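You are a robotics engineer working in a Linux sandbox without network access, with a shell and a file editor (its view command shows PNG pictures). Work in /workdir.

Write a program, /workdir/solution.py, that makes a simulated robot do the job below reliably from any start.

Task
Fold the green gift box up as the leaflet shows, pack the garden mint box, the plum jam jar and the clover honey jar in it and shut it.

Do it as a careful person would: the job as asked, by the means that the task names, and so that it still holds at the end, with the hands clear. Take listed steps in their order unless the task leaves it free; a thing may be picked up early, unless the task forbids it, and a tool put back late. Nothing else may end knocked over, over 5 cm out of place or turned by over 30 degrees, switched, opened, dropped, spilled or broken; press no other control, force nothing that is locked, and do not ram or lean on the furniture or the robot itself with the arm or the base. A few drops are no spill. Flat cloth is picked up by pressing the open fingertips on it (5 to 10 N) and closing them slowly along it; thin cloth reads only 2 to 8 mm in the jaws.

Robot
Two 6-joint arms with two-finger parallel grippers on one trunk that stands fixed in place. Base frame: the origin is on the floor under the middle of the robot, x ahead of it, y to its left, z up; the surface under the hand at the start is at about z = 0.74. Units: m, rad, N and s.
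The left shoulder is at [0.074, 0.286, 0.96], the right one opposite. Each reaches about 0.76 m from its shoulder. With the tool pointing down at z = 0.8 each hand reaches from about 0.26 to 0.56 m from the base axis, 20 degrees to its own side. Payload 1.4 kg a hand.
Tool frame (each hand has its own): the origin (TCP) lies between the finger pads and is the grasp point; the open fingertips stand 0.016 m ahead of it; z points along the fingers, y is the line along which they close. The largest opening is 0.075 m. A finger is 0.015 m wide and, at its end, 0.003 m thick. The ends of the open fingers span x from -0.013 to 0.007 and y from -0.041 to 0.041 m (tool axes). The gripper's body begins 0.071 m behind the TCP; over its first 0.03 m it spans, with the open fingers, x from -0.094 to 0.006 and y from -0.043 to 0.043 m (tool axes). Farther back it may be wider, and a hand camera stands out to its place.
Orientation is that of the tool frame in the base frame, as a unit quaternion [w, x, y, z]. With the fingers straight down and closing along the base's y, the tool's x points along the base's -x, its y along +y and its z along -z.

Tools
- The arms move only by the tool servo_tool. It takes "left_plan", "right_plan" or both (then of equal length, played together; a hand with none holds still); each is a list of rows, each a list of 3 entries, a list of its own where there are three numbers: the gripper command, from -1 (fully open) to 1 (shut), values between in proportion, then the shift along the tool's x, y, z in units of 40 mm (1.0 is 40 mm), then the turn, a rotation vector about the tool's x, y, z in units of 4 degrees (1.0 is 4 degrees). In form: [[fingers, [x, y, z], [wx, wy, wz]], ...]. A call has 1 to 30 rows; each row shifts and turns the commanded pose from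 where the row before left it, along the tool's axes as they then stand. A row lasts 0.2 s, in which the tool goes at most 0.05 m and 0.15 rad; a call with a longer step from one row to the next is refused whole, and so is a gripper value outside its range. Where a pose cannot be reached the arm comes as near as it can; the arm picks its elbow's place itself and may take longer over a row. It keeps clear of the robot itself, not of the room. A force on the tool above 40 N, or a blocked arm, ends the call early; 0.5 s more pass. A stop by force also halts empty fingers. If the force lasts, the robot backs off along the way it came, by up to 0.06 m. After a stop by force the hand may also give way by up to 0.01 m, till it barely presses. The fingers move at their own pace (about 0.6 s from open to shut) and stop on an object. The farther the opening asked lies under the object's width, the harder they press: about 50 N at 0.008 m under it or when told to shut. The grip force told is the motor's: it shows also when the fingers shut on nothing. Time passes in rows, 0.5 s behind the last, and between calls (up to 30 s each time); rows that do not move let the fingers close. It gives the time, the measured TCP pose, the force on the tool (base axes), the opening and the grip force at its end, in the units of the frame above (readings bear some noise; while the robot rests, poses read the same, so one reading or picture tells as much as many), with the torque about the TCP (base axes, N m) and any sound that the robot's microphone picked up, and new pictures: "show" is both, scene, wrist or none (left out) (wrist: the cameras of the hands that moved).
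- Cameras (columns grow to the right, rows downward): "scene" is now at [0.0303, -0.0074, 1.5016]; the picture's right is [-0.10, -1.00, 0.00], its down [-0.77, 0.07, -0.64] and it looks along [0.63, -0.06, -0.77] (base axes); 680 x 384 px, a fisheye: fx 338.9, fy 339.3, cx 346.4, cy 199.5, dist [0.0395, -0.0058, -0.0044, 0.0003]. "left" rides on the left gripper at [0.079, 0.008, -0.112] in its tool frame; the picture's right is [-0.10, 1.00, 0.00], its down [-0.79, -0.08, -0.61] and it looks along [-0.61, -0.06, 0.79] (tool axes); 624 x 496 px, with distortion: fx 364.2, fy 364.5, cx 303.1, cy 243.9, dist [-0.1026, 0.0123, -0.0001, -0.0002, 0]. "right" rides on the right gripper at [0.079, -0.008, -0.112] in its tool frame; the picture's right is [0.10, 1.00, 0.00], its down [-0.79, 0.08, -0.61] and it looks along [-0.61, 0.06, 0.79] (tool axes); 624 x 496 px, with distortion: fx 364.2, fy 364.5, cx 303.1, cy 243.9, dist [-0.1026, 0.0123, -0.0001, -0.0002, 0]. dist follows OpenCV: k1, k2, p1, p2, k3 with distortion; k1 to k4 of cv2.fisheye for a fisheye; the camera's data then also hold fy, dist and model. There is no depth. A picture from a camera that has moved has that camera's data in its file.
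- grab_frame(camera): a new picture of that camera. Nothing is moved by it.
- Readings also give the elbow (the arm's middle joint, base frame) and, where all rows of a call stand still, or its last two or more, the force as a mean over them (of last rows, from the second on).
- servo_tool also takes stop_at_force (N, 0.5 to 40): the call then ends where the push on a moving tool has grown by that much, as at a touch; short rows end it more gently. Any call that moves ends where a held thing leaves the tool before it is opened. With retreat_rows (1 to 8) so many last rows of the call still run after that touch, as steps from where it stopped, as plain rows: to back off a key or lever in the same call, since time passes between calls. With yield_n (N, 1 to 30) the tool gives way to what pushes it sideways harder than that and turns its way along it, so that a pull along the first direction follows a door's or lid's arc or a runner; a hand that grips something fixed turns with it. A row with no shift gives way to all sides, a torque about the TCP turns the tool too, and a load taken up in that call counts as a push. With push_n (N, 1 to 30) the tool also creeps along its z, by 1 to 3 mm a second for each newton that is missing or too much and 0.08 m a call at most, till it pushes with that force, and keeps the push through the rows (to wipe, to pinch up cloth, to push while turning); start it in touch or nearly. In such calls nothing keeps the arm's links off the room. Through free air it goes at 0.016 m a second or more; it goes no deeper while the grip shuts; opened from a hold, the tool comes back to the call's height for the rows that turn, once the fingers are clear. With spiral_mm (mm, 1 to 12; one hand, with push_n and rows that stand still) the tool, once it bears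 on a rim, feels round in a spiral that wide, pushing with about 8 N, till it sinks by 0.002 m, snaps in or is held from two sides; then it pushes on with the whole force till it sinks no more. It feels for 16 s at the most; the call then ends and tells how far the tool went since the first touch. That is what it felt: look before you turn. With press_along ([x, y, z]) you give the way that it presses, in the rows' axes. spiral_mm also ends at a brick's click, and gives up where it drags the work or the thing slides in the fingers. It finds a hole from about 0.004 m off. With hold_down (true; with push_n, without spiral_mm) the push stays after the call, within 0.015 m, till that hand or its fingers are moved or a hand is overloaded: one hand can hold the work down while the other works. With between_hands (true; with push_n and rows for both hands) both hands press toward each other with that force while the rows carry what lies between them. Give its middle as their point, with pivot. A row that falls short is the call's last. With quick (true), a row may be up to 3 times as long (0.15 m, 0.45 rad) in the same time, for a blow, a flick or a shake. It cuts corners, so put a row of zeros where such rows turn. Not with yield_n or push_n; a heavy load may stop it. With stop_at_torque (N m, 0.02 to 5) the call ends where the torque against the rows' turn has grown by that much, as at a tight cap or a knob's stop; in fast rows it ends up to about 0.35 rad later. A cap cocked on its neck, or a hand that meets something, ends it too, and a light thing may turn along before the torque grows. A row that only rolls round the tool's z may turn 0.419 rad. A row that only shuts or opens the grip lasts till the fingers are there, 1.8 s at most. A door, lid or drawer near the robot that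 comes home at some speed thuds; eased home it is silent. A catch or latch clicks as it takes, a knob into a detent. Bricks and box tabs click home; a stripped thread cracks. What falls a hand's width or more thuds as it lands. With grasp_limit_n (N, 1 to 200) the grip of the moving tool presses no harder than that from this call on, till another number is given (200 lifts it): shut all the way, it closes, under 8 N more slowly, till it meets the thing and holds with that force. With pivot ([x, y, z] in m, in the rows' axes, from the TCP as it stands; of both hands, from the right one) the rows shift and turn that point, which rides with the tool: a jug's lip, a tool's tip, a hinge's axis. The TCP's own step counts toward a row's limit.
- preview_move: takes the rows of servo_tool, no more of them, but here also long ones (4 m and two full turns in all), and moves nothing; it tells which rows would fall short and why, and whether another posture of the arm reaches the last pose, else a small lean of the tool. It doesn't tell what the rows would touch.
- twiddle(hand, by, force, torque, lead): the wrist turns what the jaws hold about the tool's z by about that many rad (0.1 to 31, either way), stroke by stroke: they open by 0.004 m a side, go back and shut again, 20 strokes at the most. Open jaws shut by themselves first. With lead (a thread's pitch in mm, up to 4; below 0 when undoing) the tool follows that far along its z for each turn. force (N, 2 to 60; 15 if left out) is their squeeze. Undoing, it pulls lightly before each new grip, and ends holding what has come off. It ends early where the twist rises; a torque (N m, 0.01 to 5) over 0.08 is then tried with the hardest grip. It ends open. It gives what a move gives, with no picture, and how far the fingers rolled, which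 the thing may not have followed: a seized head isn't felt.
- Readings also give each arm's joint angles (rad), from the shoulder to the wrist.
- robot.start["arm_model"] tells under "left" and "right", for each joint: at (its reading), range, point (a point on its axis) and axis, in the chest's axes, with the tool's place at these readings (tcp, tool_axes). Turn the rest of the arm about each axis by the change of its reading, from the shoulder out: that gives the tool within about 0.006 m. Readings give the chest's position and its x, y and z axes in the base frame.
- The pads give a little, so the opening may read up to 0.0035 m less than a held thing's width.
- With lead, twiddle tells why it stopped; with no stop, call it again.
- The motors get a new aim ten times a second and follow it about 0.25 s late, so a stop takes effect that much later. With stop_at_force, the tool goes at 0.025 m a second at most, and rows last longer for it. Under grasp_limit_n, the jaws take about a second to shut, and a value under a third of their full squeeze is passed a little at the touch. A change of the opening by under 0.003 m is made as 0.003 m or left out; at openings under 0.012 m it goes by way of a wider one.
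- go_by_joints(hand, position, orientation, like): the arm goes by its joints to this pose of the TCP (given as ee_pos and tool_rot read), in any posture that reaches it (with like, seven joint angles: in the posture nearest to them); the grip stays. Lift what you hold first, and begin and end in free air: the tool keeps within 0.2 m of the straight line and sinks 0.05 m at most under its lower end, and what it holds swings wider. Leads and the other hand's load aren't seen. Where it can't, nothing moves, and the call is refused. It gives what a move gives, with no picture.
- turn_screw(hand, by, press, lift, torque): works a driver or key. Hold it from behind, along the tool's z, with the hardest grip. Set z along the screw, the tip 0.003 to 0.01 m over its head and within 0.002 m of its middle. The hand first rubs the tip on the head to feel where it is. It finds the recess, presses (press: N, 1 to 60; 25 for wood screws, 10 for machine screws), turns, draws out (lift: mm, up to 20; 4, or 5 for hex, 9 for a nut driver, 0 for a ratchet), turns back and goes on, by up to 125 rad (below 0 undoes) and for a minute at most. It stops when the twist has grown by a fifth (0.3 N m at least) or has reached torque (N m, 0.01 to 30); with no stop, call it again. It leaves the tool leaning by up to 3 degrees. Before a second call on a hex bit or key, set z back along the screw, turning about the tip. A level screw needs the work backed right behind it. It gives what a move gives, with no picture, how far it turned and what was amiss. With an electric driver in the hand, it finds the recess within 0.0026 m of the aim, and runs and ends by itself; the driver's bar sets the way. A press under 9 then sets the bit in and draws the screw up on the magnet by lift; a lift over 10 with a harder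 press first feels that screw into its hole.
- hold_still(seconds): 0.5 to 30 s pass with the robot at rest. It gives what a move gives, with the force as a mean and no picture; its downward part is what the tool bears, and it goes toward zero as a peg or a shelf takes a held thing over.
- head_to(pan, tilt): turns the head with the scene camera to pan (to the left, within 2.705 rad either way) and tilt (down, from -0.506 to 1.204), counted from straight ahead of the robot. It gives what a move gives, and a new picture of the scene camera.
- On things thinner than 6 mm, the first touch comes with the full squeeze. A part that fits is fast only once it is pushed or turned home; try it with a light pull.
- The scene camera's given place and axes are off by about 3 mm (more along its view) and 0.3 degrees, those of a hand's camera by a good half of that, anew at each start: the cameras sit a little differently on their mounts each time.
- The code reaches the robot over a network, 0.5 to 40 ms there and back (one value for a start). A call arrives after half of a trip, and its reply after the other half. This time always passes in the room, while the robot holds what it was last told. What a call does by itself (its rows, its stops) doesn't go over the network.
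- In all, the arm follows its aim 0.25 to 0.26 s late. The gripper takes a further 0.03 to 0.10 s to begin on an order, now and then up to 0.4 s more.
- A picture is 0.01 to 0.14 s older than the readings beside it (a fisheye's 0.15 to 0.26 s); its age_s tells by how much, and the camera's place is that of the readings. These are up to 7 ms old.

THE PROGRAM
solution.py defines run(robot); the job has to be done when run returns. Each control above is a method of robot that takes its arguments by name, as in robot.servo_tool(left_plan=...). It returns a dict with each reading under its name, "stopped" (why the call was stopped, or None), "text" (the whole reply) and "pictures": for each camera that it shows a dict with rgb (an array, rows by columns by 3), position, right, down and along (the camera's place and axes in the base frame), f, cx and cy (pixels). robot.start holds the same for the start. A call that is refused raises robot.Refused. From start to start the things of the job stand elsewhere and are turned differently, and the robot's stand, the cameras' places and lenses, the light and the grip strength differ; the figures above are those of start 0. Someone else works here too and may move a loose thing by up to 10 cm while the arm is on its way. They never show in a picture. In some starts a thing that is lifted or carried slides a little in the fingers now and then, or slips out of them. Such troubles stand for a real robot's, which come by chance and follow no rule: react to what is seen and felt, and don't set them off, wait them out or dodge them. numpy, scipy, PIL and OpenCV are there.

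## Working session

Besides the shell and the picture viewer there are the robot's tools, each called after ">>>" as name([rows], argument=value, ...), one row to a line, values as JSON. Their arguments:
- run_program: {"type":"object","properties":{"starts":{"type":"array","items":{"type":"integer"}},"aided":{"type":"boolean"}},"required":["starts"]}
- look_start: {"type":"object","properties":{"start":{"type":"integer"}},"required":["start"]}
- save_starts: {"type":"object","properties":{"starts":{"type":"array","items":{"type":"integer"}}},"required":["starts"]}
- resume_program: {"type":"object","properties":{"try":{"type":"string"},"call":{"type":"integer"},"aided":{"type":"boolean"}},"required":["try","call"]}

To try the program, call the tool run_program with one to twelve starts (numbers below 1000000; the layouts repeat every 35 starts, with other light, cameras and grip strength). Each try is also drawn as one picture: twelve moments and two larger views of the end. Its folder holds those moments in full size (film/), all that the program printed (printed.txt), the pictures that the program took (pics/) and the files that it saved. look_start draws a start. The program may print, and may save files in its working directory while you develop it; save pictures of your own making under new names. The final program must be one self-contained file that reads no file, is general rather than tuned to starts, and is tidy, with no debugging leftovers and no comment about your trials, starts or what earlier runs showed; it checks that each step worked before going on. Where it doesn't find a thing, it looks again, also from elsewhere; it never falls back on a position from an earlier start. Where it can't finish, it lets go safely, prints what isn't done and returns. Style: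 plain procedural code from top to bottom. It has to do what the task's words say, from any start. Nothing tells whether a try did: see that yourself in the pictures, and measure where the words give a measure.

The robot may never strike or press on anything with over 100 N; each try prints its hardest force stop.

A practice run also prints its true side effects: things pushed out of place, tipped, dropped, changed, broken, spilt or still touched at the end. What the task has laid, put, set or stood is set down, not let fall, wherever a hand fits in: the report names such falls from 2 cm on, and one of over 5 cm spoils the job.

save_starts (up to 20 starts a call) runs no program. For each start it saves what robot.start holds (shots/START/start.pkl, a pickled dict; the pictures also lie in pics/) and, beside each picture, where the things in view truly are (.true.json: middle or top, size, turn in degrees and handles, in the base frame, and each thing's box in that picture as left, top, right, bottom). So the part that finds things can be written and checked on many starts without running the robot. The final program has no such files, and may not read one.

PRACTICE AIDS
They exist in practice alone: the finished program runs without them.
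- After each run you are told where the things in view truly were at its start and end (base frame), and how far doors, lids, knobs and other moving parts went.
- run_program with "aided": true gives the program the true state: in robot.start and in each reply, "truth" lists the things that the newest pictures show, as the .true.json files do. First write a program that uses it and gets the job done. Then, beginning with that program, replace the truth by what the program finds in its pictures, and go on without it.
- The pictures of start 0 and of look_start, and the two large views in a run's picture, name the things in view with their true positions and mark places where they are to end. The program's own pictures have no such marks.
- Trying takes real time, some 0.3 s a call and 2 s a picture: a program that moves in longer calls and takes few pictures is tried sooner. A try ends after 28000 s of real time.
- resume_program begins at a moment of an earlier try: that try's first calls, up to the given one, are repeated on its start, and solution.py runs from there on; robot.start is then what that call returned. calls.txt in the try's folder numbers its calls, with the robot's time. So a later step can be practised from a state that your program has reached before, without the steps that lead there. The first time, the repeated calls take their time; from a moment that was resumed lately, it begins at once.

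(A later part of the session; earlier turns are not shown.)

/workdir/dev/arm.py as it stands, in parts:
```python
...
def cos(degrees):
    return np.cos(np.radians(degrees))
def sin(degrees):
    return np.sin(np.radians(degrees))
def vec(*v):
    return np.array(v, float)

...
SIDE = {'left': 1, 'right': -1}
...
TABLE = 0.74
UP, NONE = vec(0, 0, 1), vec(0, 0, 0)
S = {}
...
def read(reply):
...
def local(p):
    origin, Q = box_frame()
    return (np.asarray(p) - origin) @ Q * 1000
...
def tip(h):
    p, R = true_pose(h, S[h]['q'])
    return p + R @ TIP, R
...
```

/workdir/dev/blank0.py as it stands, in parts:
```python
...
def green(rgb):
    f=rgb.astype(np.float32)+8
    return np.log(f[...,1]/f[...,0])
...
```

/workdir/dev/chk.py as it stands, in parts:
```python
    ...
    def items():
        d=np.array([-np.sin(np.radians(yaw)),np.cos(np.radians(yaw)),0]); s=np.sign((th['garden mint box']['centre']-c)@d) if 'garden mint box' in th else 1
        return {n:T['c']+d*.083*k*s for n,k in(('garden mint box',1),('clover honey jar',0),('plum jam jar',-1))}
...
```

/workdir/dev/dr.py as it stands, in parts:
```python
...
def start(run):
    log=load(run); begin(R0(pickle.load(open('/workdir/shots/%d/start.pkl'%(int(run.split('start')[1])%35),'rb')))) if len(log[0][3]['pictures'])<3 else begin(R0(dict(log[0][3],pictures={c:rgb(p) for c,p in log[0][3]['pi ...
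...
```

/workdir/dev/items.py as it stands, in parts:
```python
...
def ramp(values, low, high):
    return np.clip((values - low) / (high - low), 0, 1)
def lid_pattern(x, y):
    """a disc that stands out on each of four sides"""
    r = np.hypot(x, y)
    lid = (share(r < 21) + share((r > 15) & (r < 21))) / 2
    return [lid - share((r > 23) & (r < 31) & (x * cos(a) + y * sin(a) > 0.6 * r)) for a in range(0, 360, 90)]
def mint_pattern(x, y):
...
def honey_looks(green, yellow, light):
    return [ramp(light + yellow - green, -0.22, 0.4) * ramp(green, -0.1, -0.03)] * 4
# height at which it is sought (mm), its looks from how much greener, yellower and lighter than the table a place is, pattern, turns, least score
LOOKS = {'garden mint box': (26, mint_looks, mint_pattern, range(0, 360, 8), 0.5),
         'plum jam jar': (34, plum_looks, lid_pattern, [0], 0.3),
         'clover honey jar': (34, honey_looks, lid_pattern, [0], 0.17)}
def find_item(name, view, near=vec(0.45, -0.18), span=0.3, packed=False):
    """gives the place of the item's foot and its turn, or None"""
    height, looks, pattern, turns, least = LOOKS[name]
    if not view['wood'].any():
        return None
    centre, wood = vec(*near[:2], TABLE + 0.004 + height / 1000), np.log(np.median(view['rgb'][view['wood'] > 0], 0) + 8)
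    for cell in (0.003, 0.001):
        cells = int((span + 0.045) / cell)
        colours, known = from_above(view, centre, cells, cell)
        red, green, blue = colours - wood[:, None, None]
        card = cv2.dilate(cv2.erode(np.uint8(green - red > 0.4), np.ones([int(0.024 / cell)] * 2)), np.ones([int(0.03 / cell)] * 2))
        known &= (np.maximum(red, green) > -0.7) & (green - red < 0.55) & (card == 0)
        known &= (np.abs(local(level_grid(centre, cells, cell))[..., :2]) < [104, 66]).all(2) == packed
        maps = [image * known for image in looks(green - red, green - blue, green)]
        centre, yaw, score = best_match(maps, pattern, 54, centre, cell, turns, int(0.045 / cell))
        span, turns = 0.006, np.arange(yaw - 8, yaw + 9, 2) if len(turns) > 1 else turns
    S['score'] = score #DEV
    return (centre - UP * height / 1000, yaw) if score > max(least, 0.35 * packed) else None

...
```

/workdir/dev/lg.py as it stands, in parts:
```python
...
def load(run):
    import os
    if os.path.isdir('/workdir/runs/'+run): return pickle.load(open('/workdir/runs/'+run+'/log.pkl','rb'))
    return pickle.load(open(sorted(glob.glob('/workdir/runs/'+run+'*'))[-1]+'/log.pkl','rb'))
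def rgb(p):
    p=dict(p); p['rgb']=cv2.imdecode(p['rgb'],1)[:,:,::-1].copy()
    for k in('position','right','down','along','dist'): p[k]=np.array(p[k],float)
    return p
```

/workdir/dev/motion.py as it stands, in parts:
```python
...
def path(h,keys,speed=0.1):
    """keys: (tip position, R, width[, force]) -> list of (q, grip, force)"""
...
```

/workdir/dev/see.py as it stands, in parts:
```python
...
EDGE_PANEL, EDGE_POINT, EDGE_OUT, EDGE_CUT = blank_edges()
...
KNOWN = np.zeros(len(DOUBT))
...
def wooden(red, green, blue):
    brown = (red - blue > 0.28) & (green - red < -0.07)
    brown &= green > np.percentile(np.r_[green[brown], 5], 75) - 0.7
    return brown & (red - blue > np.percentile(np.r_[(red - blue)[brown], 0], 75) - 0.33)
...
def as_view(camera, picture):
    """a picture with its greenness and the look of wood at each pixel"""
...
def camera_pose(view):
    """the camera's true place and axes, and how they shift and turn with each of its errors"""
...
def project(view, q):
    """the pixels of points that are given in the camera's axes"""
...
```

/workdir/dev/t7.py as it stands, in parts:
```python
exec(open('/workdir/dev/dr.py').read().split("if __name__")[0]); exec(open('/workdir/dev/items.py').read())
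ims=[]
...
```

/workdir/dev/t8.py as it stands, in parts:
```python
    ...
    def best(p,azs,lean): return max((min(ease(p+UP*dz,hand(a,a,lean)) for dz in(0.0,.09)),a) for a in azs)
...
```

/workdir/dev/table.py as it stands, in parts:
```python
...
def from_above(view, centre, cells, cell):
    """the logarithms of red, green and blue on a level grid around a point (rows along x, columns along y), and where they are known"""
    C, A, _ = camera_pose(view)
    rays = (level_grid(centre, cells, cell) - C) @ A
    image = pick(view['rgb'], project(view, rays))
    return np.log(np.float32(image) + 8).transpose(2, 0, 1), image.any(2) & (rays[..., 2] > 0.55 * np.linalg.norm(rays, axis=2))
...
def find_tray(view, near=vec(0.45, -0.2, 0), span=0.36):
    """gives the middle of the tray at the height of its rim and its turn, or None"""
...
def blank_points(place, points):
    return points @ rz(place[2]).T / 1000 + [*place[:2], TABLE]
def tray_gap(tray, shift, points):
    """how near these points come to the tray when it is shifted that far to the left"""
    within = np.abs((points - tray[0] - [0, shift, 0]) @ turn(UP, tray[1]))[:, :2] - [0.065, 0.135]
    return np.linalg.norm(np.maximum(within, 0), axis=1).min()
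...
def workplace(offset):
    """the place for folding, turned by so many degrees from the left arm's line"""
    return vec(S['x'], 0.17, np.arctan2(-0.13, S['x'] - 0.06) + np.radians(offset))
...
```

View /workdir/dev/t.jpg

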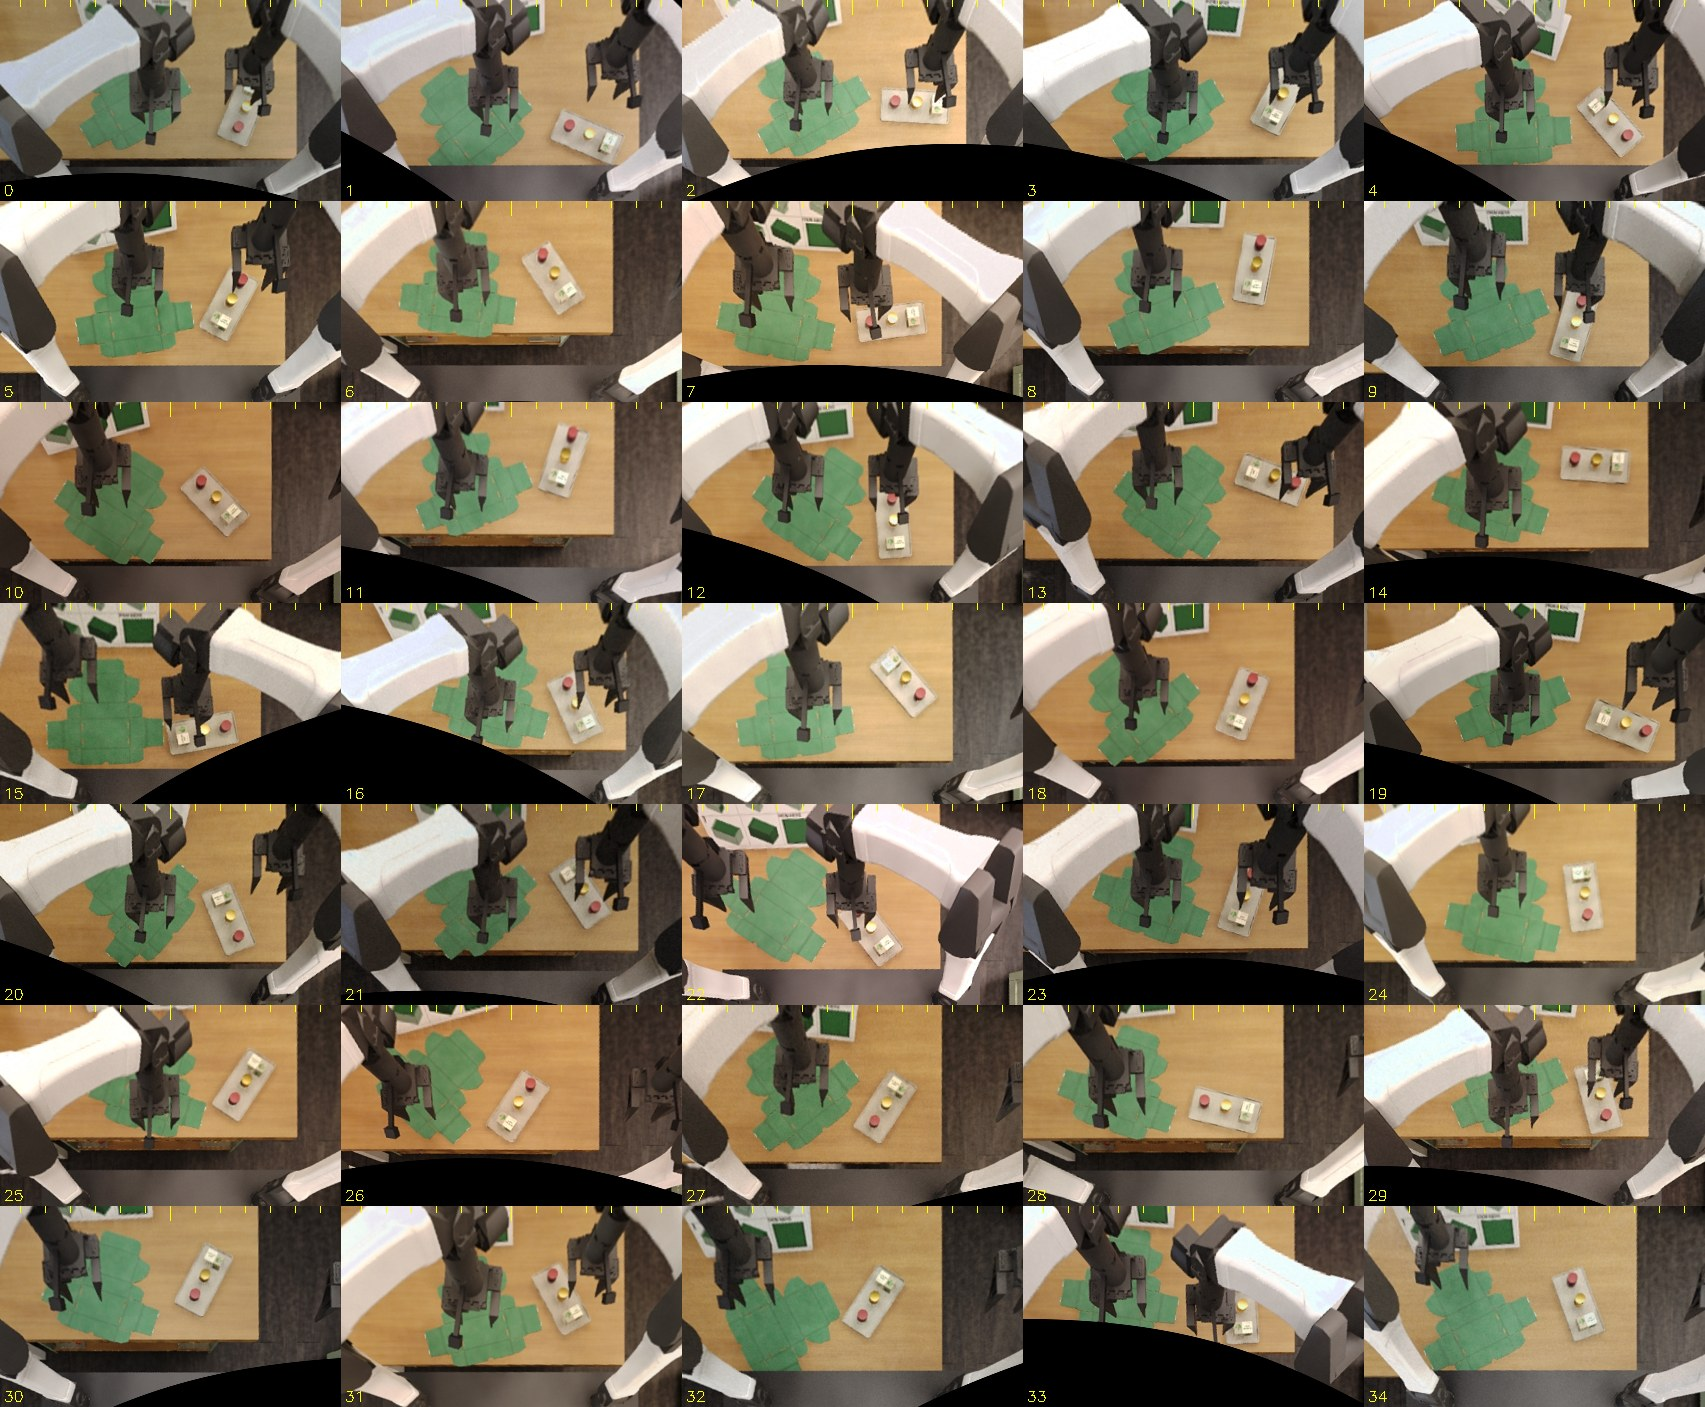

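```bash
cd /workdir/dev && cat > t34.py <<'E'
import glob,re,os
from dr import *
import dr
seen={}
for r in sorted(glob.glob('/workdir/runs/*_start*'))[::-1]:
    if not os.path.exists(r+'/out.txt'): continue
    t=open(r+'/out.txt').read()
    n=int(r.split('start')[1])%35
    if '\ntable ' in t and n not in seen: seen[n]=os.path.basename(r)
data={}
for n in sorted(seen):
    log=start(seen[n]); e=next(e for e in log if e[3]['at'].startswith('survey_table'))
    data[n]=(seen[n],e[3]['known'],e[3]['pictures']['scene'])
pickle.dump(data,open('surv.pkl','wb')); print(len(data),sorted(set(range(35))-set(data)))
E
python3 t34.py; cat > t35.py <<'E'
from dr import *
data=pickle.load(open('surv.pkl','rb'))
for n,(run,k,p) in data.items():
    KNOWN[:]=k; v=as_view('scene',rgb(p))
    (red,green,blue),_=from_above(v,vec(0.5,0.1,TABLE),160,0.004)
    wood=wooden(red,green,blue)
    free=wood&(green>np.median(green[wood])-0.35)|(green-red>-0.07)&(green-blue>0.2)
    f=free[60:261,60:261]
    near=0.1+0.004*np.flatnonzero(f[:88,25:175].mean(1)<0.3).max(initial=0); far=0.1+0.004*(113+np.flatnonzero(f[113:,107:158].mean(1)<0.8).min(initial=88))
    col=free[120:220,:135].mean(0); right=-0.54+0.004*np.flatnonzero(col<0.1).max(initial=0)
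    S['x']=max(np.clip(far-0.3,0.355,0.375),near+0.075); goal=workplace(-71)-[0,0.02,0]
    tray=find_tray(v)
    swept=np.vstack([blank_points(pl,EDGE_POINT[EDGE_CUT]) for pl in [*np.linspace(KNOWN[:3],goal,6),workplace(-60),workplace(-46)]])
    half=0.135*abs(cos(tray[1]))+0.065*abs(sin(tray[1]))
    sh=lambda g:next(s for s in np.arange(0,1,0.005) if tray_gap(tray,-s,swept)>g)
    print(n,'edge %.0f tray %.0f yaw %.0f gap %.0f room %.0f  shift60 %.0f shift25 %.0f over %.0f %.0f'%(right*1e3,tray[0][1]*1e3,tray[1],tray_gap(tray,0,swept)*1e3,(tray[0][1]-half-right)*1e3,sh(.06)*1e3,sh(.025)*1e3,(right-(tray[0][1]-half-sh(.06)))*1e3,(right-(tray[0][1]-half-sh(.025)))*1e3))
E
python3 t35.py
```

```text
35 []
0 edge -516 tray -293 yaw 68 gap 105 room 112  shift60 0 shift25 0 over -112 -112
1 edge -512 tray -297 yaw 157 gap 65 room 65  shift60 0 shift25 0 over -65 -65
2 edge -464 tray -253 yaw -3 gap 31 room 73  shift60 30 shift25 0 over -43 -73
3 edge -540 tray -338 yaw 63 gap 112 room 83  shift60 0 shift25 0 over -83 -83
4 edge -512 tray -293 yaw 132 gap 42 room 80  shift60 25 shift25 0 over -55 -80
5 edge -460 tray -232 yaw 62 gap 19 room 107  shift60 45 shift25 10 over -62 -97
6 edge -412 tray -167 yaw 123 gap 45 room 117  shift60 20 shift25 0 over -97 -117
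7 edge -360 tray -155 yaw 8 gap 0 room 62  shift60 130 shift25 95 over 68 33
8 edge -464 tray -238 yaw 80 gap 37 room 139  shift60 25 shift25 0 over -114 -139
9 edge -464 tray -158 yaw 74 gap 5 room 206  shift60 60 shift25 25 over -146 -181
10 edge -412 tray -178 yaw 134 gap 13 room 93  shift60 55 shift25 15 over -38 -78
11 edge -412 tray -205 yaw 72 gap 22 room 103  shift60 40 shift25 5 over -63 -98
12 edge -412 tray -163 yaw 94 gap 13 room 175  shift60 50 shift25 15 over -125 -160
13 edge -540 tray -303 yaw 160 gap 42 room 88  shift60 25 shift25 0 over -63 -88
14 edge -464 tray -245 yaw -4 gap 83 room 80  shift60 0 shift25 0 over -80 -80
15 edge -364 tray -125 yaw 11 gap 0 room 94  shift60 160 shift25 125 over 66 31
16 edge -464 tray -253 yaw 115 gap 40 room 95  shift60 25 shift25 0 over -70 -95
17 edge -408 tray -203 yaw 131 gap 65 room 67  shift60 0 shift25 0 over -67 -67
18 edge -412 tray -195 yaw 68 gap 9 room 106  shift60 55 shift25 20 over -51 -86
19 edge -540 tray -343 yaw 159 gap 94 room 48  shift60 0 shift25 0 over -48 -48
20 edge -460 tray -222 yaw 112 gap 9 room 127  shift60 60 shift25 20 over -67 -107
21 edge -512 tray -273 yaw 123 gap 58 room 111  shift60 5 shift25 0 over -106 -111
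22 edge -360 tray -75 yaw 128 gap 0 room 151  shift60 205 shift25 170 over 54 19
23 edge -464 tray -200 yaw 71 gap 17 room 159  shift60 45 shift25 10 over -114 -149
24 edge -412 tray -190 yaw 98 gap 40 room 139  shift60 25 shift25 0 over -114 -139
25 edge -512 tray -292 yaw 56 gap 20 room 91  shift60 40 shift25 5 over -51 -86
26 edge -360 tray -30 yaw 56 gap 0 room 201  shift60 240 shift25 205 over 39 4
27 edge -368 tray -133 yaw 56 gap 0 room 106  shift60 135 shift25 100 over 29 -6
28 edge -364 tray -128 yaw 167 gap 0 room 90  shift60 160 shift25 125 over 70 35
29 edge -460 tray -250 yaw 105 gap 35 room 112  shift60 30 shift25 0 over -82 -112
30 edge -368 tray -138 yaw 62 gap 0 room 109  shift60 115 shift25 60 over 6 -49
31 edge -464 tray -198 yaw 119 gap 35 room 144  shift60 30 shift25 0 over -114 -144
32 edge -364 tray -87 yaw 57 gap 0 room 149  shift60 180 shift25 145 over 31 -4
33 edge -416 tray -195 yaw 93 gap 50 room 149  shift60 10 shift25 0 over -139 -149
34 edge -408 tray -167 yaw 110 gap 32 room 134  shift60 30 shift25 0 over -104 -134
```

```bash
cd /workdir/dev && cat > t36.py <<'E'
from dr import *
import glob
pts=np.array([(x,y*s,z) for x,y,z in ((7,41,0),(-13,41,0),(6,60,-87),(-60,60,-87),(-94,43,-87),(6,43,-87),(95,18,-120),(95,18,-150),(-74,20,-215),(-14,20,-215)) for s in (1,-1)])/1000
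for r in ('100_start63','100_start56','100_start65','096_start35'):
    log=start(r); best={}
    for n,name,kw,d in log:
        if name!='servo_tool': continue
        KNOWN[:]=d['known']; read(d)
        for h in SIDE:
            p,R=tip(h); P=pts.copy(); w=S[h]['width']/2000
            P[:4,1]=np.sign(P[:4,1])*(w+0.003); P[4:8,1]=np.sign(P[4:8,1])*(w+0.03)
            W=p+P@R.T; W=W[W[:,2]<TABLE+0.055]
            k=d['at'].split(':')[0]
            if len(W) and k not in('slide_tray','move_item','bring','set_down','release_item'):
                i=W[:,1].argmin()
                if W[i,1]<best.get(k,(0,-0.03))[1]: best[k]=W[i]
    print(r,{k:(v*1000-[0,0,740]).round().tolist() for k,v in best.items()})
E
python3 t36.py
```

```text
100_start63 {'drag_blank': [282.0, -134.0, 36.0], 'pinch': [409.0, -77.0, 13.0], 'raise_outer': [461.0, -132.0, 52.0], 'roll_side': [514.0, -82.0, 48.0]}
100_start56 {'drag_blank': [455.0, -36.0, 2.0], 'pinch': [376.0, -90.0, 53.0], 'raise_outer': [434.0, -132.0, 54.0], 'roll_side': [494.0, -84.0, 52.0]}
100_start65 {'drag_blank': [300.0, -116.0, 38.0], 'pinch': [395.0, -83.0, 11.0], 'raise_outer': [467.0, -128.0, 52.0], 'roll_side': [517.0, -73.0, 54.0]}
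096_start35 {'pinch': [387.0, -88.0, 10.0], 'raise_outer': [453.0, -60.0, 6.0], 'roll_side': [487.0, -84.0, 55.0]}
```

```bash
cd /workdir/dev && cat > t37.py <<'E'
from dr import *
exec(open('items.py').read())
log=start('100_start63')
for n in (683,694,795):
    KNOWN[:]=log[n+1][3]['known']; v=as_view('right',rgb(log[n][3]['pictures']['right']))
    w=v['rgb'][v['wood']>0]; print(n,len(w),np.median(w,0),np.percentile(w,85,0))
    print(find_item('garden mint box',v,vec(0.416,-0.429),0.012),S['score'])
    v['wood'][v['rgb'][...,1]<110]=0
    print(find_item('garden mint box',v,vec(0.416,-0.429),0.1),S['score'])
E
python3 t37.py; ls -la items.pkl; head -30 t17.py | cut -c1-160
```

```text
683 106631 [141. 103.  70.] [203. 161. 107.]
(array([ 0.418, -0.425,  0.744]), np.int64(164)) 0.76686007
(array([ 0.413, -0.425,  0.744]), np.int64(168)) 1.0856812
694 104279 [143. 105.  70.] [203. 162. 108.]
(array([ 0.417, -0.425,  0.744]), np.int64(164)) 0.82368624
(array([ 0.413, -0.425,  0.744]), np.int64(168)) 1.0932511
795 104507 [145. 119.  85.] [198. 157. 113.]
(array([ 0.421, -0.428,  0.744]), np.int64(166)) 1.129787
(array([ 0.417, -0.428,  0.744]), np.int64(168)) 0.9962106
-rw-r--r-- 1 agent agent 16728188 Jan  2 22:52 items.pkl
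import sys
exec(open('t16.py').read().split("if __name__")[0])
exec(open(sys.argv[1]).read()) if sys.argv[1]!='-' else 0
names=[n for n in LOOKS if n.split()[0] in sys.argv[2:]]
bm=best_match; rec={}
def best_match(maps,pattern,size,centre,cell,turns,margin=1):
    r=bm(maps,pattern,size,centre,cell,turns,margin)
    if cell==0.003:
        n=len(maps[0])//2; g=np.mgrid[-n:n+1,-n:n+1]*cell; far=np.hypot(g[0]+centre[0]-rec['c'][0],g[1]+centre[1]-rec['c'][1])>0.035
        k=int(size/cell/1000); x,y=np.mgrid[-k:k+1,-k:k+1]*cell*1000; best=(0,)
        for yaw in turns:
            sc=(lambda q:(np.min(q,0)+np.minimum(q,2*np.min(q,0)).mean(0))/2)([cv2.filter2D(np.float32(m),-1,np.float32(kk),borderType=cv2.BORDER_CONSTANT) for 
            sc[:margin]=sc[-margin:]=0; sc[:,:margin]=sc[:,-margin:]=0
            i=np.unravel_index(sc.argmax(),sc.shape); best=max(best,(sc.max(),round(centre[0]+g[0][i],2),round(centre[1]+g[1][i],2)))
        rec['false']=best
    return r
B={}; res={n:[] for n in names}
for tag,at,v,th in samples():
    for name in names:
        t=th.get(name)
        if not t or at in('clear_the_way',): continue
        c=vec(*t['centre']); rec.update(c=c,false=(0,)); S['score']=0
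        packed=at!='start' and at!='slide_tray' and (np.abs(local(c)[:2])<[100,60]).all()
        if packed and (v['camera']!='scene' or at!='pack'): continue
        col,known=from_above(v,c+UP*.013,22,0.001)
        if known.mean()<.99 or np.percentile(col.max(0),12)<4.45: continue
        if at in('start','slide_tray'): KNOWN[:2]=9
        r=find_item(name,v,*((world(NONE),.075,True) if packed else (vec(.45,-.18),.3) if v['camera']=='scene' else (c,.1)))
        e=np.linalg.norm((r[0]-c)[:2])*1000 if r else 999
        if r and e<15 and 'mint' in name and at!='start': B.setdefault(at+v['camera'],[]).append((r[0]-c)@turn(UP,t['yaw'])*1000)
```

```bash
cd /workdir/dev && cat t16.py | cut -c1-220; tail -n +31 t17.py | cut -c1-220
```

```text
import pickle,json,glob
exec(open('/workdir/dev/tq.py').read())
from lg import rgb
from scipy.spatial.transform import Rotation
def samples(shots=True):
    for o in pickle.load(open('items.pkl','rb')):
        KNOWN[:]=o['known']
        for h in SIDE: S[h]['eye']=o['eye'][h]
        yield '%s#%d'%(o['run'][:3]+o['run'][9:].rjust(3,'_'),o['n']),o['at'],as_view(o['cam'],rgb(o['pic'])),o['truth']
    for d in sorted(glob.glob('/workdir/shots/*'))*shots:
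        st=pickle.load(open(d+'/start.pkl','rb')); KNOWN[:]=0
        class R0: start=st
        begin(R0); th={t['name']:t for f in glob.glob(d+'/pics/*.true.json') for t in (lambda j:j if isinstance(j,list) else j['things'])(json.load(open(f)))}
        for cam in('scene','right'):
            yield 's%s'%d.split('/')[-1],'start',as_view(cam,st['pictures'][cam]),th
if __name__=='__main__':
    ims=[]
    for tag,at,v,th in samples():
        t=th.get('garden mint box')
        if not t or at in('clear_the_way',): continue
        c=vec(*t['centre'])+UP*.013
        col,known=from_above(v,c,55,0.001)
        if known[30:80,30:80].mean()<.99: continue
        im=np.uint8(np.exp(col.transpose(1,2,0))-8)[:,:,::-1].copy(); im=cv2.warpAffine(im,cv2.getRotationMatrix2D((55,55),-t['yaw'],1),(111,111))
        cv2.putText(im,tag[:7]+v['camera'][0],(0,9),0,.33,(0,0,255)); ims.append(im)
    print(len(ims)); ims=ims[:160]
    while len(ims)%16: ims.append(ims[0]*0)
    cv2.imwrite('t.jpg',np.vstack([np.hstack(ims[i:i+16]) for i in range(0,len(ims),16)]),[1,92])
        res[name].append((tag+v['camera'][0]+'P'*int(packed),S['score'],rec['false'],e,r and (r[1]-t['yaw']+180)%360-180,at))
for name,R in res.items():
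    print(name,len(R),'least',LOOKS[name][-1])
    print(' bad',[(t,round(s,2),round(e),y and round(y)) for t,s,f,e,y,at in R if e>(30 if t[-1]=='r' and at=='start' else 12) or 'mint' in name and abs(y)>12])
    E=np.array([r[3] for r in R if r[5]=='look_closely' and r[3]<20]); Y=np.array([r[4] for r in R if r[5]=='look_closely' and r[3]<20]); print(' close err',np.percentile(E,[50,90,100]).round(1),np.abs(Y).max(), 'scene',
    print(' low',[(t,round(s,2)) for t,s,*_ in sorted(R,key=lambda r:r[1])[:6]])
    print(' false',[(t,round(s,2),np.round(f,2).tolist()) for t,s,f,*_ in sorted(R,key=lambda r:-r[2][0])[:6]])
    0 and print(' ratio',[(t,round(f[0]/(s+1e-9),2)) for t,s,f,*_ in sorted(R,key=lambda r:-r[2][0]/(r[1]+1e-9))[:6]])
for k,b in B.items(): print(k,np.mean(b,0)[:2].round(1),np.std(b,0)[:2].round(1))
```

```bash
cd /workdir/dev && cat > t38.py <<'E'
import glob,os
from dr import *
out=[]
for r in sorted(glob.glob('/workdir/runs/*_start*')):
    b=os.path.basename(r)
    if int(b[:3])<89 or not os.path.exists(r+'/log.pkl'): continue
    log=start(b); T={}
    for n,name,kw,d in log:
        at=d['at'].split(':')[0]
        if not d['pictures']: continue
        for t in d.get('truth',[]): T[t['name']]=t
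        if name=='grab_frame' and at in('look_closely','move_item','seek'):
            c,p=next(iter(d['pictures'].items()))
            if at=='move_item' and c=='scene': continue
            out.append(dict(tag='%s#%d'%(b[9:],n),lay=int(b[9:])%35,at=at,cam=c,pic=p,known=d['known'],eye={h:S[h]['eye'] for h in SIDE},truth={t['name']:t for t in d.get('truth',[])}))
pickle.dump(out,open('items2.pkl','wb')); print(len(out))
E
python3 t38.py; cat > t39.py <<'E'
from dr import *
from multiprocessing import Pool
cv2.setNumThreads(1)
exec(open(sys.argv[1]).read())
SIDEY=[-516,-512,-464,-540,-512,-460,-412,-360,-464,-464,-412,-412,-412,-540,-464,-364,-464,-408,-412,-540,-460,-512,-360,-464,-412,-512,-360,-368,-364,-460,-368,-464,-364,-416,-408]
D=pickle.load(open('items2.pkl','rb'))
def one(o):
    KNOWN[:]=o['known']; S.update(left={},right={},side=SIDEY[o['lay']]/1000,edge=0.25); R=[]
    for h in SIDE: S[h]['eye']=o['eye'][h]
    v=as_view(o['cam'],rgb(o['pic']))
    for name in LOOKS:
        t=o['truth'].get(name)
        if not t: continue
        c=vec(*t['centre'])
        if (np.abs(local(c)[:2])<[100,60]).all(): continue
        C,A,_=camera_pose(v); u=project(v,(c+UP*.015-C)@A)
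        if o['cam']=='right' and (abs(u[0]-312)>90 or u[1]<35 or u[1]>200): continue
        S['score']=0
        r=find_item(name,v,*((vec(.45,-.18),.3) if o['cam']=='scene' else (c,.1 if o['at']=='look_closely' else .06)))
        R.append((name[:4],o['at'][:4],o['tag'],round(float(S['score']),2),round(np.linalg.norm((r[0]-c)[:2])*1000) if r else 999))
    return R
R=sum(Pool(8).map(one,D),[])
for k in sorted({r[:2] for r in R}):
    q=[r[2:] for r in R if r[:2]==k]; ok=[r for r in q if r[2]<15]
    print(*k,len(q),'score',np.percentile([r[1] for r in ok],[0,10,50]).round(2),'err',np.percentile([r[2] for r in ok],[50,90]),'none',sum(r[2]==999 for r in q),'bad',[r for r in q if 15<=r[2]<999][:7],sum(15<=r[2]<999 for r in q))
E
time python3 t39.py items.py; python3 - <<'E'
s=open('/workdir/dev/items.py').read()
a=s.index("    if not view['wood'].any():"); b=s.index("    for cell in (0.003, 0.001):")
s=s[:a]+"""    colours, known = from_above(view, vec(0.5, S['side'] + 0.26, TABLE), 50, 0.005)
    if not (known & wooden(*colours)).any():
        return None
    centre, wood = vec(*near[:2], TABLE + 0.004 + height / 1000), np.median(colours[:, known & wooden(*colours)], 1)
"""+s[b:]
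open('/workdir/dev/items_b.py','w').write(s)
E
python3 t39.py items_b.py
```

```text
359
clov look 53 score [0.46 0.56 0.75] err [4. 7.] none 0 bad [('49#39', 0.26, 62), ('49#43', 0.22, 61), ('49#52', 0.25, 61)] 3
clov move 43 score [0.17 0.21 0.23] err [4. 7.] none 21 bad [('60#754', 0.23, 20)] 1
clov seek 121 score [0.18 0.38 0.56] err [3. 5.] none 4 bad [] 0
gard look 50 score [0.65 0.97 1.14] err [4. 8.] none 0 bad [('63#683', 0.84, 72), ('63#705', 0.91, 73), ('63#736', 0.83, 72), ('63#747', 0.82, 72), ('63#758', 0.91, 72), ('63#789', 0.85, 70)] 6
gard move 37 score [0.59 0.72 1.01] err [ 5. 10.] none 0 bad [('39#688', 0.71, 20), ('60#762', 0.52, 18), ('56#751', 0.53, 25), ('56#767', 0.51, 25)] 4
gard seek 53 score [0.67 0.75 0.98] err [4. 6.] none 0 bad [] 0
plum look 39 score [0.61 0.88 0.92] err [4.  8.2] none 0 bad [] 0
plum move 36 score [0.35 0.42 0.58] err [ 7. 11.] none 2 bad [('60#809', 0.73, 21), ('60#827', 0.69, 22), ('46#833', 0.32, 21), ('60#754', 0.71, 15), ('49#146', 0.4, 17), ('49#163', 0.39, 19), ('63#838', 0.31, 18)] 8
plum seek 89 score [0.66 0.7  0.77] err [3. 4.] none 0 bad [] 0
clov look 53 score [0.47 0.56 0.74] err [4. 7.] none 0 bad [('49#39', 0.25, 62), ('49#43', 0.22, 61), ('49#52', 0.25, 61)] 3
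clov move 43 score [0.17 0.18 0.26] err [5. 8.] none 27 bad [] 0
clov seek 121 score [0.18 0.38 0.55] err [3. 6.] none 4 bad [] 0
gard look 50 score [0.54 1.04 1.14] err [5.  7.2] none 1 bad [] 0
gard move 37 score [0.54 0.66 0.86] err [4.5 9.7] none 4 bad [('60#762', 0.5, 18)] 1
gard seek 53 score [0.6  0.66 0.91] err [4. 6.] none 0 bad [] 0
plum look 39 score [0.63 0.88 0.92] err [4.  8.2] none 0 bad [] 0
plum move 36 score [0.35 0.41 0.61] err [ 8.  13.4] none 2 bad [('60#809', 0.78, 22), ('60#827', 0.73, 22), ('46#833', 0.31, 21), ('49#146', 0.4, 17), ('49#163', 0.39, 19), ('63#838', 0.51, 20), ('66#781', 0.35, 21)] 7
plum seek 89 score [0.59 0.67 0.76] err [3. 4.] none 0 bad [] 0
real	0m26.471s
user	0m50.692s
sys	0m0.803s
```

```bash
cd /workdir/dev && python3 - <<'E'
s=open('/workdir/dev/items_b.py').read()
open('/workdir/dev/items_c.py','w').write(s.replace("np.median(colours[:, known & wooden(*colours)], 1)","np.percentile(colours[:, known & wooden(*colours)], 70, 1)"))
open('/workdir/dev/items_d.py','w').write(s.replace("vec(0.5, S['side'] + 0.26, TABLE), 50, 0.005","vec(0.55, S['side'] + 0.41, TABLE), 50, 0.008"))
E
python3 t39.py items_c.py | grep -v "plum move" | cut -c1-150; python3 t39.py items_d.py | grep -v "plum move"| cut -c1-150
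```

```text
clov look 53 score [0.47 0.52 0.73] err [4. 7.] none 0 bad [('49#39', 0.27, 62), ('49#43', 0.21, 61), ('49#52', 0.26, 61)] 3
clov move 43 score [0.17 0.18 0.2 ] err [4. 6.] none 32 bad [] 0
clov seek 121 score [0.18 0.38 0.55] err [3. 6.] none 4 bad [] 0
gard look 50 score [0.7  1.   1.13] err [5.  7.3] none 2 bad [] 0
gard move 37 score [0.53 0.6  0.82] err [4. 7.] none 9 bad [] 0
gard seek 53 score [0.53 0.64 0.9 ] err [4. 6.] none 0 bad [] 0
plum look 39 score [0.65 0.89 0.92] err [4.  8.2] none 0 bad [] 0
plum seek 89 score [0.57 0.66 0.75] err [3.  4.2] none 0 bad [] 0
clov look 53 score [0.47 0.56 0.74] err [4.  6.1] none 0 bad [('49#39', 0.27, 62), ('49#43', 0.21, 61), ('49#52', 0.27, 61)] 3
clov move 43 score [0.17 0.18 0.22] err [4.  7.8] none 26 bad [] 0
clov seek 121 score [0.18 0.38 0.55] err [3.  5.4] none 4 bad [] 0
gard look 50 score [0.54 1.01 1.14] err [5. 8.] none 0 bad [] 0
gard move 37 score [0.52 0.66 0.86] err [4.5 9.7] none 4 bad [('60#762', 0.52, 18)] 1
gard seek 53 score [0.59 0.68 0.93] err [4. 6.] none 0 bad [] 0
plum look 39 score [0.63 0.89 0.92] err [4.  8.2] none 0 bad [] 0
plum seek 89 score [0.63 0.7  0.77] err [3. 4.] none 0 bad [] 0
```

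```bash
cd /workdir/dev && cat > t40.py <<'E'
import glob,os,pickle,numpy as np
for r in sorted(glob.glob('/workdir/runs/*_start*')):
    b=os.path.basename(r)
    if int(b[:3])<80 or not os.path.exists(r+'/log.pkl'): continue
    log=pickle.load(open(r+'/log.pkl','rb')); T={}; touched={}; out=[]
    for n,name,kw,d in log:
        at=d['at'].split(':')[0]
        if at in('bring','slide_tray','drag_blank','carry','pinch','raise_front') and name=='servo_tool': touched[at]=n
        if not d['pictures']: continue
        for t in d.get('truth',[]):
            k=t['name']
            if k in('garden mint box','plum jam jar','clover honey jar','preserves tray','green gift box'):
                c=np.array(t['centre'][:2])
                if k in T:
                    m=np.linalg.norm(c-T[k][0]); hands=('drag_blank','carry','pinch','raise_front') if 'gift' in k else ('bring','slide_tray')
                    if m>(0.022 if 'gift' in k else 0.012) and all(touched.get(a,0)<T[k][1] for a in hands) and (np.abs(c-[0.41,0.15]).max()>0.09 or 'gift' in k): out.append('%s %.0f %s>%s#%d'%(k[:6],m*1000,T[k][2],d['at'],n))
                T[k]=c,n,d['at']
    if out: print(b,out)
E
python3 t40.py | cut -c1-200
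```

```text
080_start5 ['green  63 persist:18>persist:18#314']
082_start24 ['green  23 latch_side:4>fold_back_and_right:9#614']
083_start22 ['green  24 guide_tuck_in:18>guide_tuck_in:21#68', 'green  55 guide_tuck_in:21>shut_lid:14#75']
086_start1 ['green  24 latch_side:4>fold_back_and_right:9#650']
086_start28 ['green  22 latch_side:4>fold_back_and_right:9#621']
088_start15 ['green  27 latch_side:4>fold_back_and_right:9#589']
088_start22 ['green  23 latch_side:4>fold_back_and_right:9#650']
088_start5 ['garden 40 pack:7>persist:18#781']
089_start5 ['garden 30 pack:7>move_item:8#18']
091_start44 ['green  23 latch_side:4>fold_back_and_right:9#591']
091_start67 ['green  23 latch_side:4>fold_back_and_right:9#598']
092_start46 ['green  24 latch_side:4>fold_back_and_right:9#629']
092_start64 ['green  103 roll_side:11>persist:18#567']
092_start69 ['green  25 latch_side:4>fold_back_and_right:9#665']
094_start37 ['green  23 grip_tuck:4>persist:18#1096']
094_start38 ['plum j 30 pack:7>move_item:8#727']
094_start43 ['green  26 latch_side:4>fold_back_and_right:9#624']
094_start48 ['green  26 latch_side:4>fold_back_and_right:9#653']
094_start49 ['garden 30 pack:7>move_item:8#757']
095_start49 ['garden 30 pack:6>move_item:9#18']
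096_start55 ['green  31 latch_side:4>fold_back_and_right:9#613']
100_start63 ['green  25 latch_side:4>fold_back_and_right:9#551']
100_start65 ['green  24 latch_side:4>fold_back_and_right:9#588']
```

```bash
cd /workdir/dev && python3 - <<'E'
s=open('/workdir/dev/items_d.py').read()
s=s.replace("np.median(colours[:, known & wooden(*colours)], 1)","np.percentile(colours[:, known & wooden(*colours)], 40, 1)")
s=s.replace("for a in range(0, 360, 90)]","for a in (0, 90, -90, 180)]")
s=s.replace("""    for cell in (0.003, 0.001):
""","""    ray = centre - camera_pose(view)[0]
    aslant = view['camera'] in SIDE and ray[2] > -cos(48) * np.linalg.norm(ray)
    turns = np.degrees(np.arctan2(ray[1], ray[0])) + vec(*turns)
    for cell in (0.003, 0.001):
""")
s=s.replace("maps = [image * known for image in looks(green - red, green - blue, green)]","maps = [image * known for image in looks(green - red, green - blue, green)[:4 - aslant]]")
open('/workdir/dev/items_c.py','w').write(s)
E
python3 t39.py items_c.py | cut -c1-250
```

```text
clov look 53 score [0.47 0.56 0.75] err [4. 7.] none 0 bad [('49#39', 0.27, 62), ('49#43', 0.2, 63), ('49#52', 0.26, 61)] 3
clov move 43 score [0.17 0.18 0.23] err [6.  7.4] none 21 bad [('60#809', 0.23, 78), ('60#827', 0.22, 77), ('60#754', 0.18, 56)] 3
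clov seek 121 score [0.25 0.38 0.55] err [3.  5.5] none 5 bad [] 0
gard look 50 score [0.58 1.04 1.14] err [5. 8.] none 0 bad [] 0
gard move 37 score [0.56 0.7  0.9 ] err [5.  9.7] none 4 bad [('60#762', 0.57, 17)] 1
gard seek 53 score [0.6  0.7  0.95] err [4. 6.] none 0 bad [] 0
plum look 39 score [0.88 0.9  0.93] err [4. 7.] none 0 bad [('49#39', 0.9, 18), ('49#52', 0.91, 16)] 2
plum move 36 score [0.59 0.78 0.93] err [ 7.  13.2] none 0 bad [('60#809', 0.95, 24), ('60#827', 0.95, 24), ('67#795', 0.45, 19), ('46#833', 0.86, 28), ('46#850', 0.84, 28), ('60#754', 0.92, 16), ('69#847', 0.93, 20)] 17
plum seek 89 score [0.64 0.7  0.76] err [2. 4.] none 0 bad [] 0
```

```bash
cd /workdir/dev && cat > t41.py <<'E'
from dr import *
D=pickle.load(open('items2.pkl','rb')); ims=[]
for o in D:
    t=o['truth'].get('clover honey jar')
    if o['at']!='move_item' or not t: continue
    KNOWN[:]=o['known']; S.update(left={},right={})
    for h in SIDE: S[h]['eye']=o['eye'][h]
    v=as_view('right',rgb(o['pic'])); c=vec(*t['centre']); C,A,_=camera_pose(v); u=project(v,(c+UP*.015-C)@A)
    if abs(u[0]-312)>60 or u[1]<60 or u[1]>200: continue
    im=v['rgb'][0:220,200:424][::-1,::-1,::-1].copy(); ims.append(cv2.resize(im,(168,165)))
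    if len(ims)%5==1:
        col,_=from_above(v,vec(*c[:2],TABLE+.038),10,0.001); w,k=from_above(v,vec(.5,-.1,TABLE),50,.008); w=np.median(w[:,k&wooden(*w)],1); r,g,b=np.median(col,(1,2))-w; print(o['tag'],'green %.2f yellow %.2f light %.2f'%(g-r,g-b,g))
ims=ims[:27]
while len(ims)%9: ims.append(ims[0]*0)
cv2.imwrite('t.jpg',np.vstack([np.hstack(ims[i:i+9]) for i in range(0,len(ims),9)]),[1,90])
E
python3 t41.py
```

```text
5#56 green -0.07 yellow 0.60 light -0.59
44#811 green -0.04 yellow 0.50 light -0.26
46#896 green -0.15 yellow 0.57 light -0.72
69#885 green -0.15 yellow 0.49 light -0.75
48#888 green -0.09 yellow 0.59 light -0.60
49#217 green -0.05 yellow 0.60 light -0.36
54#800 green -0.04 yellow 0.59 light -0.47
59#769 green -0.12 yellow 0.61 light -0.46
```

View /workdir/dev/t.jpg

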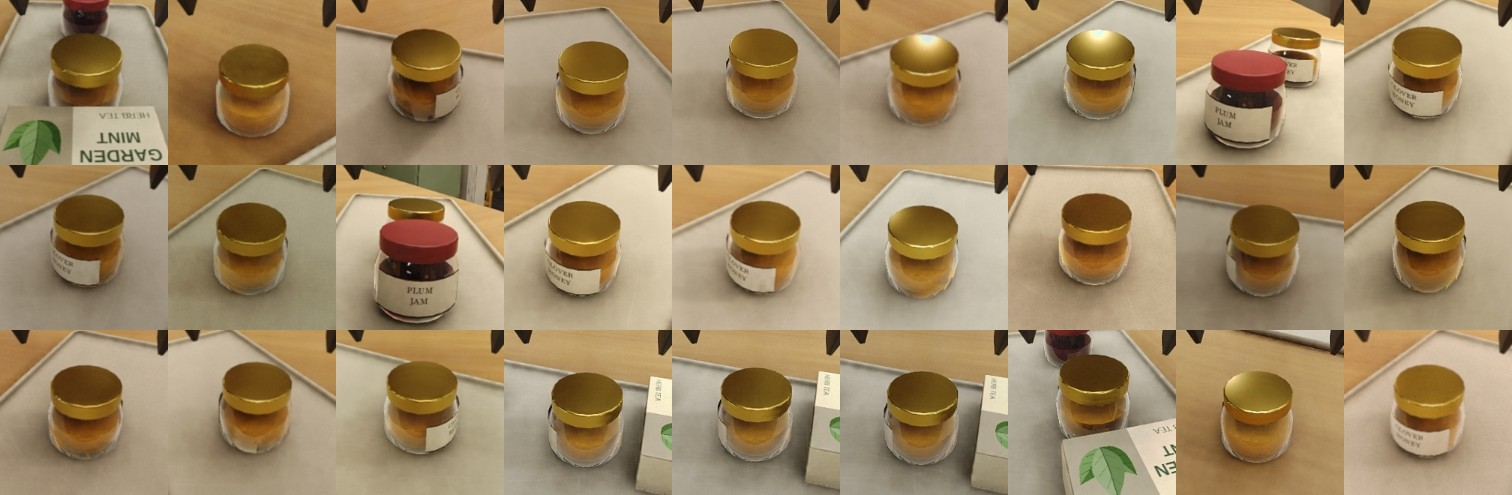

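```bash
cd /workdir/dev && python3 - <<'E'
s=open('/workdir/dev/items_d.py').read()
s=s.replace("np.median(colours[:, known & wooden(*colours)], 1)","np.percentile(colours[:, known & wooden(*colours)], 40, 1)")
s=s.replace("return [ramp(light + yellow - green, -0.22, 0.4) * ramp(green, -0.1, -0.03)] * 4","""bright, dull = ramp(light + yellow - green, -0.22, 0.4) * ramp(green, -0.1, -0.03), ramp(yellow, 0.2, 0.45) * ramp(green, -0.22, -0.14)
    return [np.maximum(bright, dull)] * 4""")
open('/workdir/dev/items_c.py','w').write(s)
E
python3 t39.py items_c.py | grep clov | cut -c1-250; sed -i "s/^B={}; res/S['side']=-0.4\nB={}; res/" t17.py; python3 t17.py items_c.py clover garden plum 2>&1 | cut -c1-260;  python3 t17.py - clover | cut -c1-260
```

```text
clov look 53 score [0.49 0.74 0.79] err [4.  6.8] none 0 bad [] 0
clov move 43 score [0.27 0.49 0.68] err [4. 8.] none 0 bad [('60#809', 0.36, 29), ('60#827', 0.36, 30), ('60#871', 0.78, 15), ('60#754', 0.71, 20), ('56#806', 0.22, 20), ('65#768', 0.2, 18)] 6
clov seek 121 score [0.25 0.39 0.58] err [3. 4.] none 5 bad [] 0
garden mint box 108 least 0.5
 bad [('082_22#1395r', np.float32(0.05), 999, None), ('s29s', np.float32(0.38), 999, None), ('s6r', np.float32(0.74), 41, 109)]
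 close err [ 6.1 10.4 11.2] 4.0 scene [3.6 6.1 7.6]
 low [('082_22#1395r', np.float32(0.05)), ('s29s', np.float32(0.38)), ('s17s', np.float32(0.64)), ('082_24#53r', np.float32(0.7)), ('s6r', np.float32(0.74)), ('078_24#53r', np.float32(0.77))]
 false [('077_11#706sP', np.float32(1.08), [0.96, 0.36, 0.09]), ('077_11#671sP', np.float32(1.09), [0.92, 0.36, 0.09]), ('077_11#750sP', np.float32(1.12), [0.87, 0.36, 0.09]), ('081__5#686sP', np.float32(1.19), [0.85, 0.36, 0.09]), ('082_22#1159sP', np.float32
plum jam jar 123 least 0.3
 bad [('s16r', np.float32(0.81), 31, -115), ('s24r', np.float32(0.83), 42, 82), ('s33s', np.float32(0.0), 999, None), ('s8r', np.float32(0.0), 999, None)]
 close err [3.2 6.4 7.3] 169.0 scene [3.6 4.8 6. ]
 low [('s8r', np.float32(0.0)), ('s33s', np.float32(0.0)), ('s2s', np.float32(0.6)), ('086__1#826r', np.float32(0.62)), ('086__1#819s', np.float32(0.64)), ('086__1#780s', np.float32(0.65))]
 false [('s24r', np.float32(0.83), [0.81, 0.43, -0.2]), ('s16r', np.float32(0.81), [0.52, 0.55, -0.22]), ('s25r', np.float32(0.88), [0.48, 0.46, -0.28]), ('s30r', np.float32(0.9), [0.12, 0.47, -0.13]), ('s2r', np.float32(0.83), [0.06, 0.46, -0.14]), ('s23r', n
clover honey jar 145 least 0.17
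 bad [('077_11#750sP', np.float32(0.21), 999, None), ('s24r', np.float32(0.05), 999, None)]
 close err [4.1 7.7 9.2] 169.0 scene [5.1 7.1 8.2]
 low [('s24r', np.float32(0.05)), ('077_11#750sP', np.float32(0.21)), ('s7s', np.float32(0.24)), ('s12s', np.float32(0.3)), ('s2s', np.float32(0.33)), ('s22s', np.float32(0.34))]
 false [('s32r', np.float32(0.75), [0.35, 0.48, -0.06]), ('078_30#631s', np.float32(0.64), [0.3, 0.63, -0.25]), ('078_30#660s', np.float32(0.65), [0.3, 0.63, -0.25]), ('s9s', np.float32(0.56), [0.29, 0.26, -0.15]), ('086__1#823r', np.float32(0.73), [0.29, 0.28
slide_trayright [6.2 2. ] [1.  3.9]
seekscene [1.8 0.2] [2.8 3. ]
look_closelyright [ 2.  -0.3] [5.6 3.3]
packscene [ 0.6 -1.4] [3.5 2.1]
clover honey jar 145 least 0.17
 bad [('077_11#750sP', np.float32(0.19), 999, None), ('s24r', np.float32(0.04), 999, None)]
 close err [4.1 6.9 8.1] 169.0 scene [4.1 6.  7.1]
 low [('s24r', np.float32(0.04)), ('077_11#750sP', np.float32(0.19)), ('s7s', np.float32(0.22)), ('078_30#664r', np.float32(0.26)), ('s12s', np.float32(0.26)), ('078_30#635r', np.float32(0.28))]
 false [('086__1#823r', np.float32(0.67), [0.36, 0.28, -0.38]), ('078_30#631s', np.float32(0.58), [0.32, 0.63, -0.25]), ('078_30#660s', np.float32(0.57), [0.31, 0.63, -0.25]), ('s4s', np.float32(0.54), [0.3, 0.41, -0.23]), ('086__1#784r', np.float32(0.66), [0.
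```

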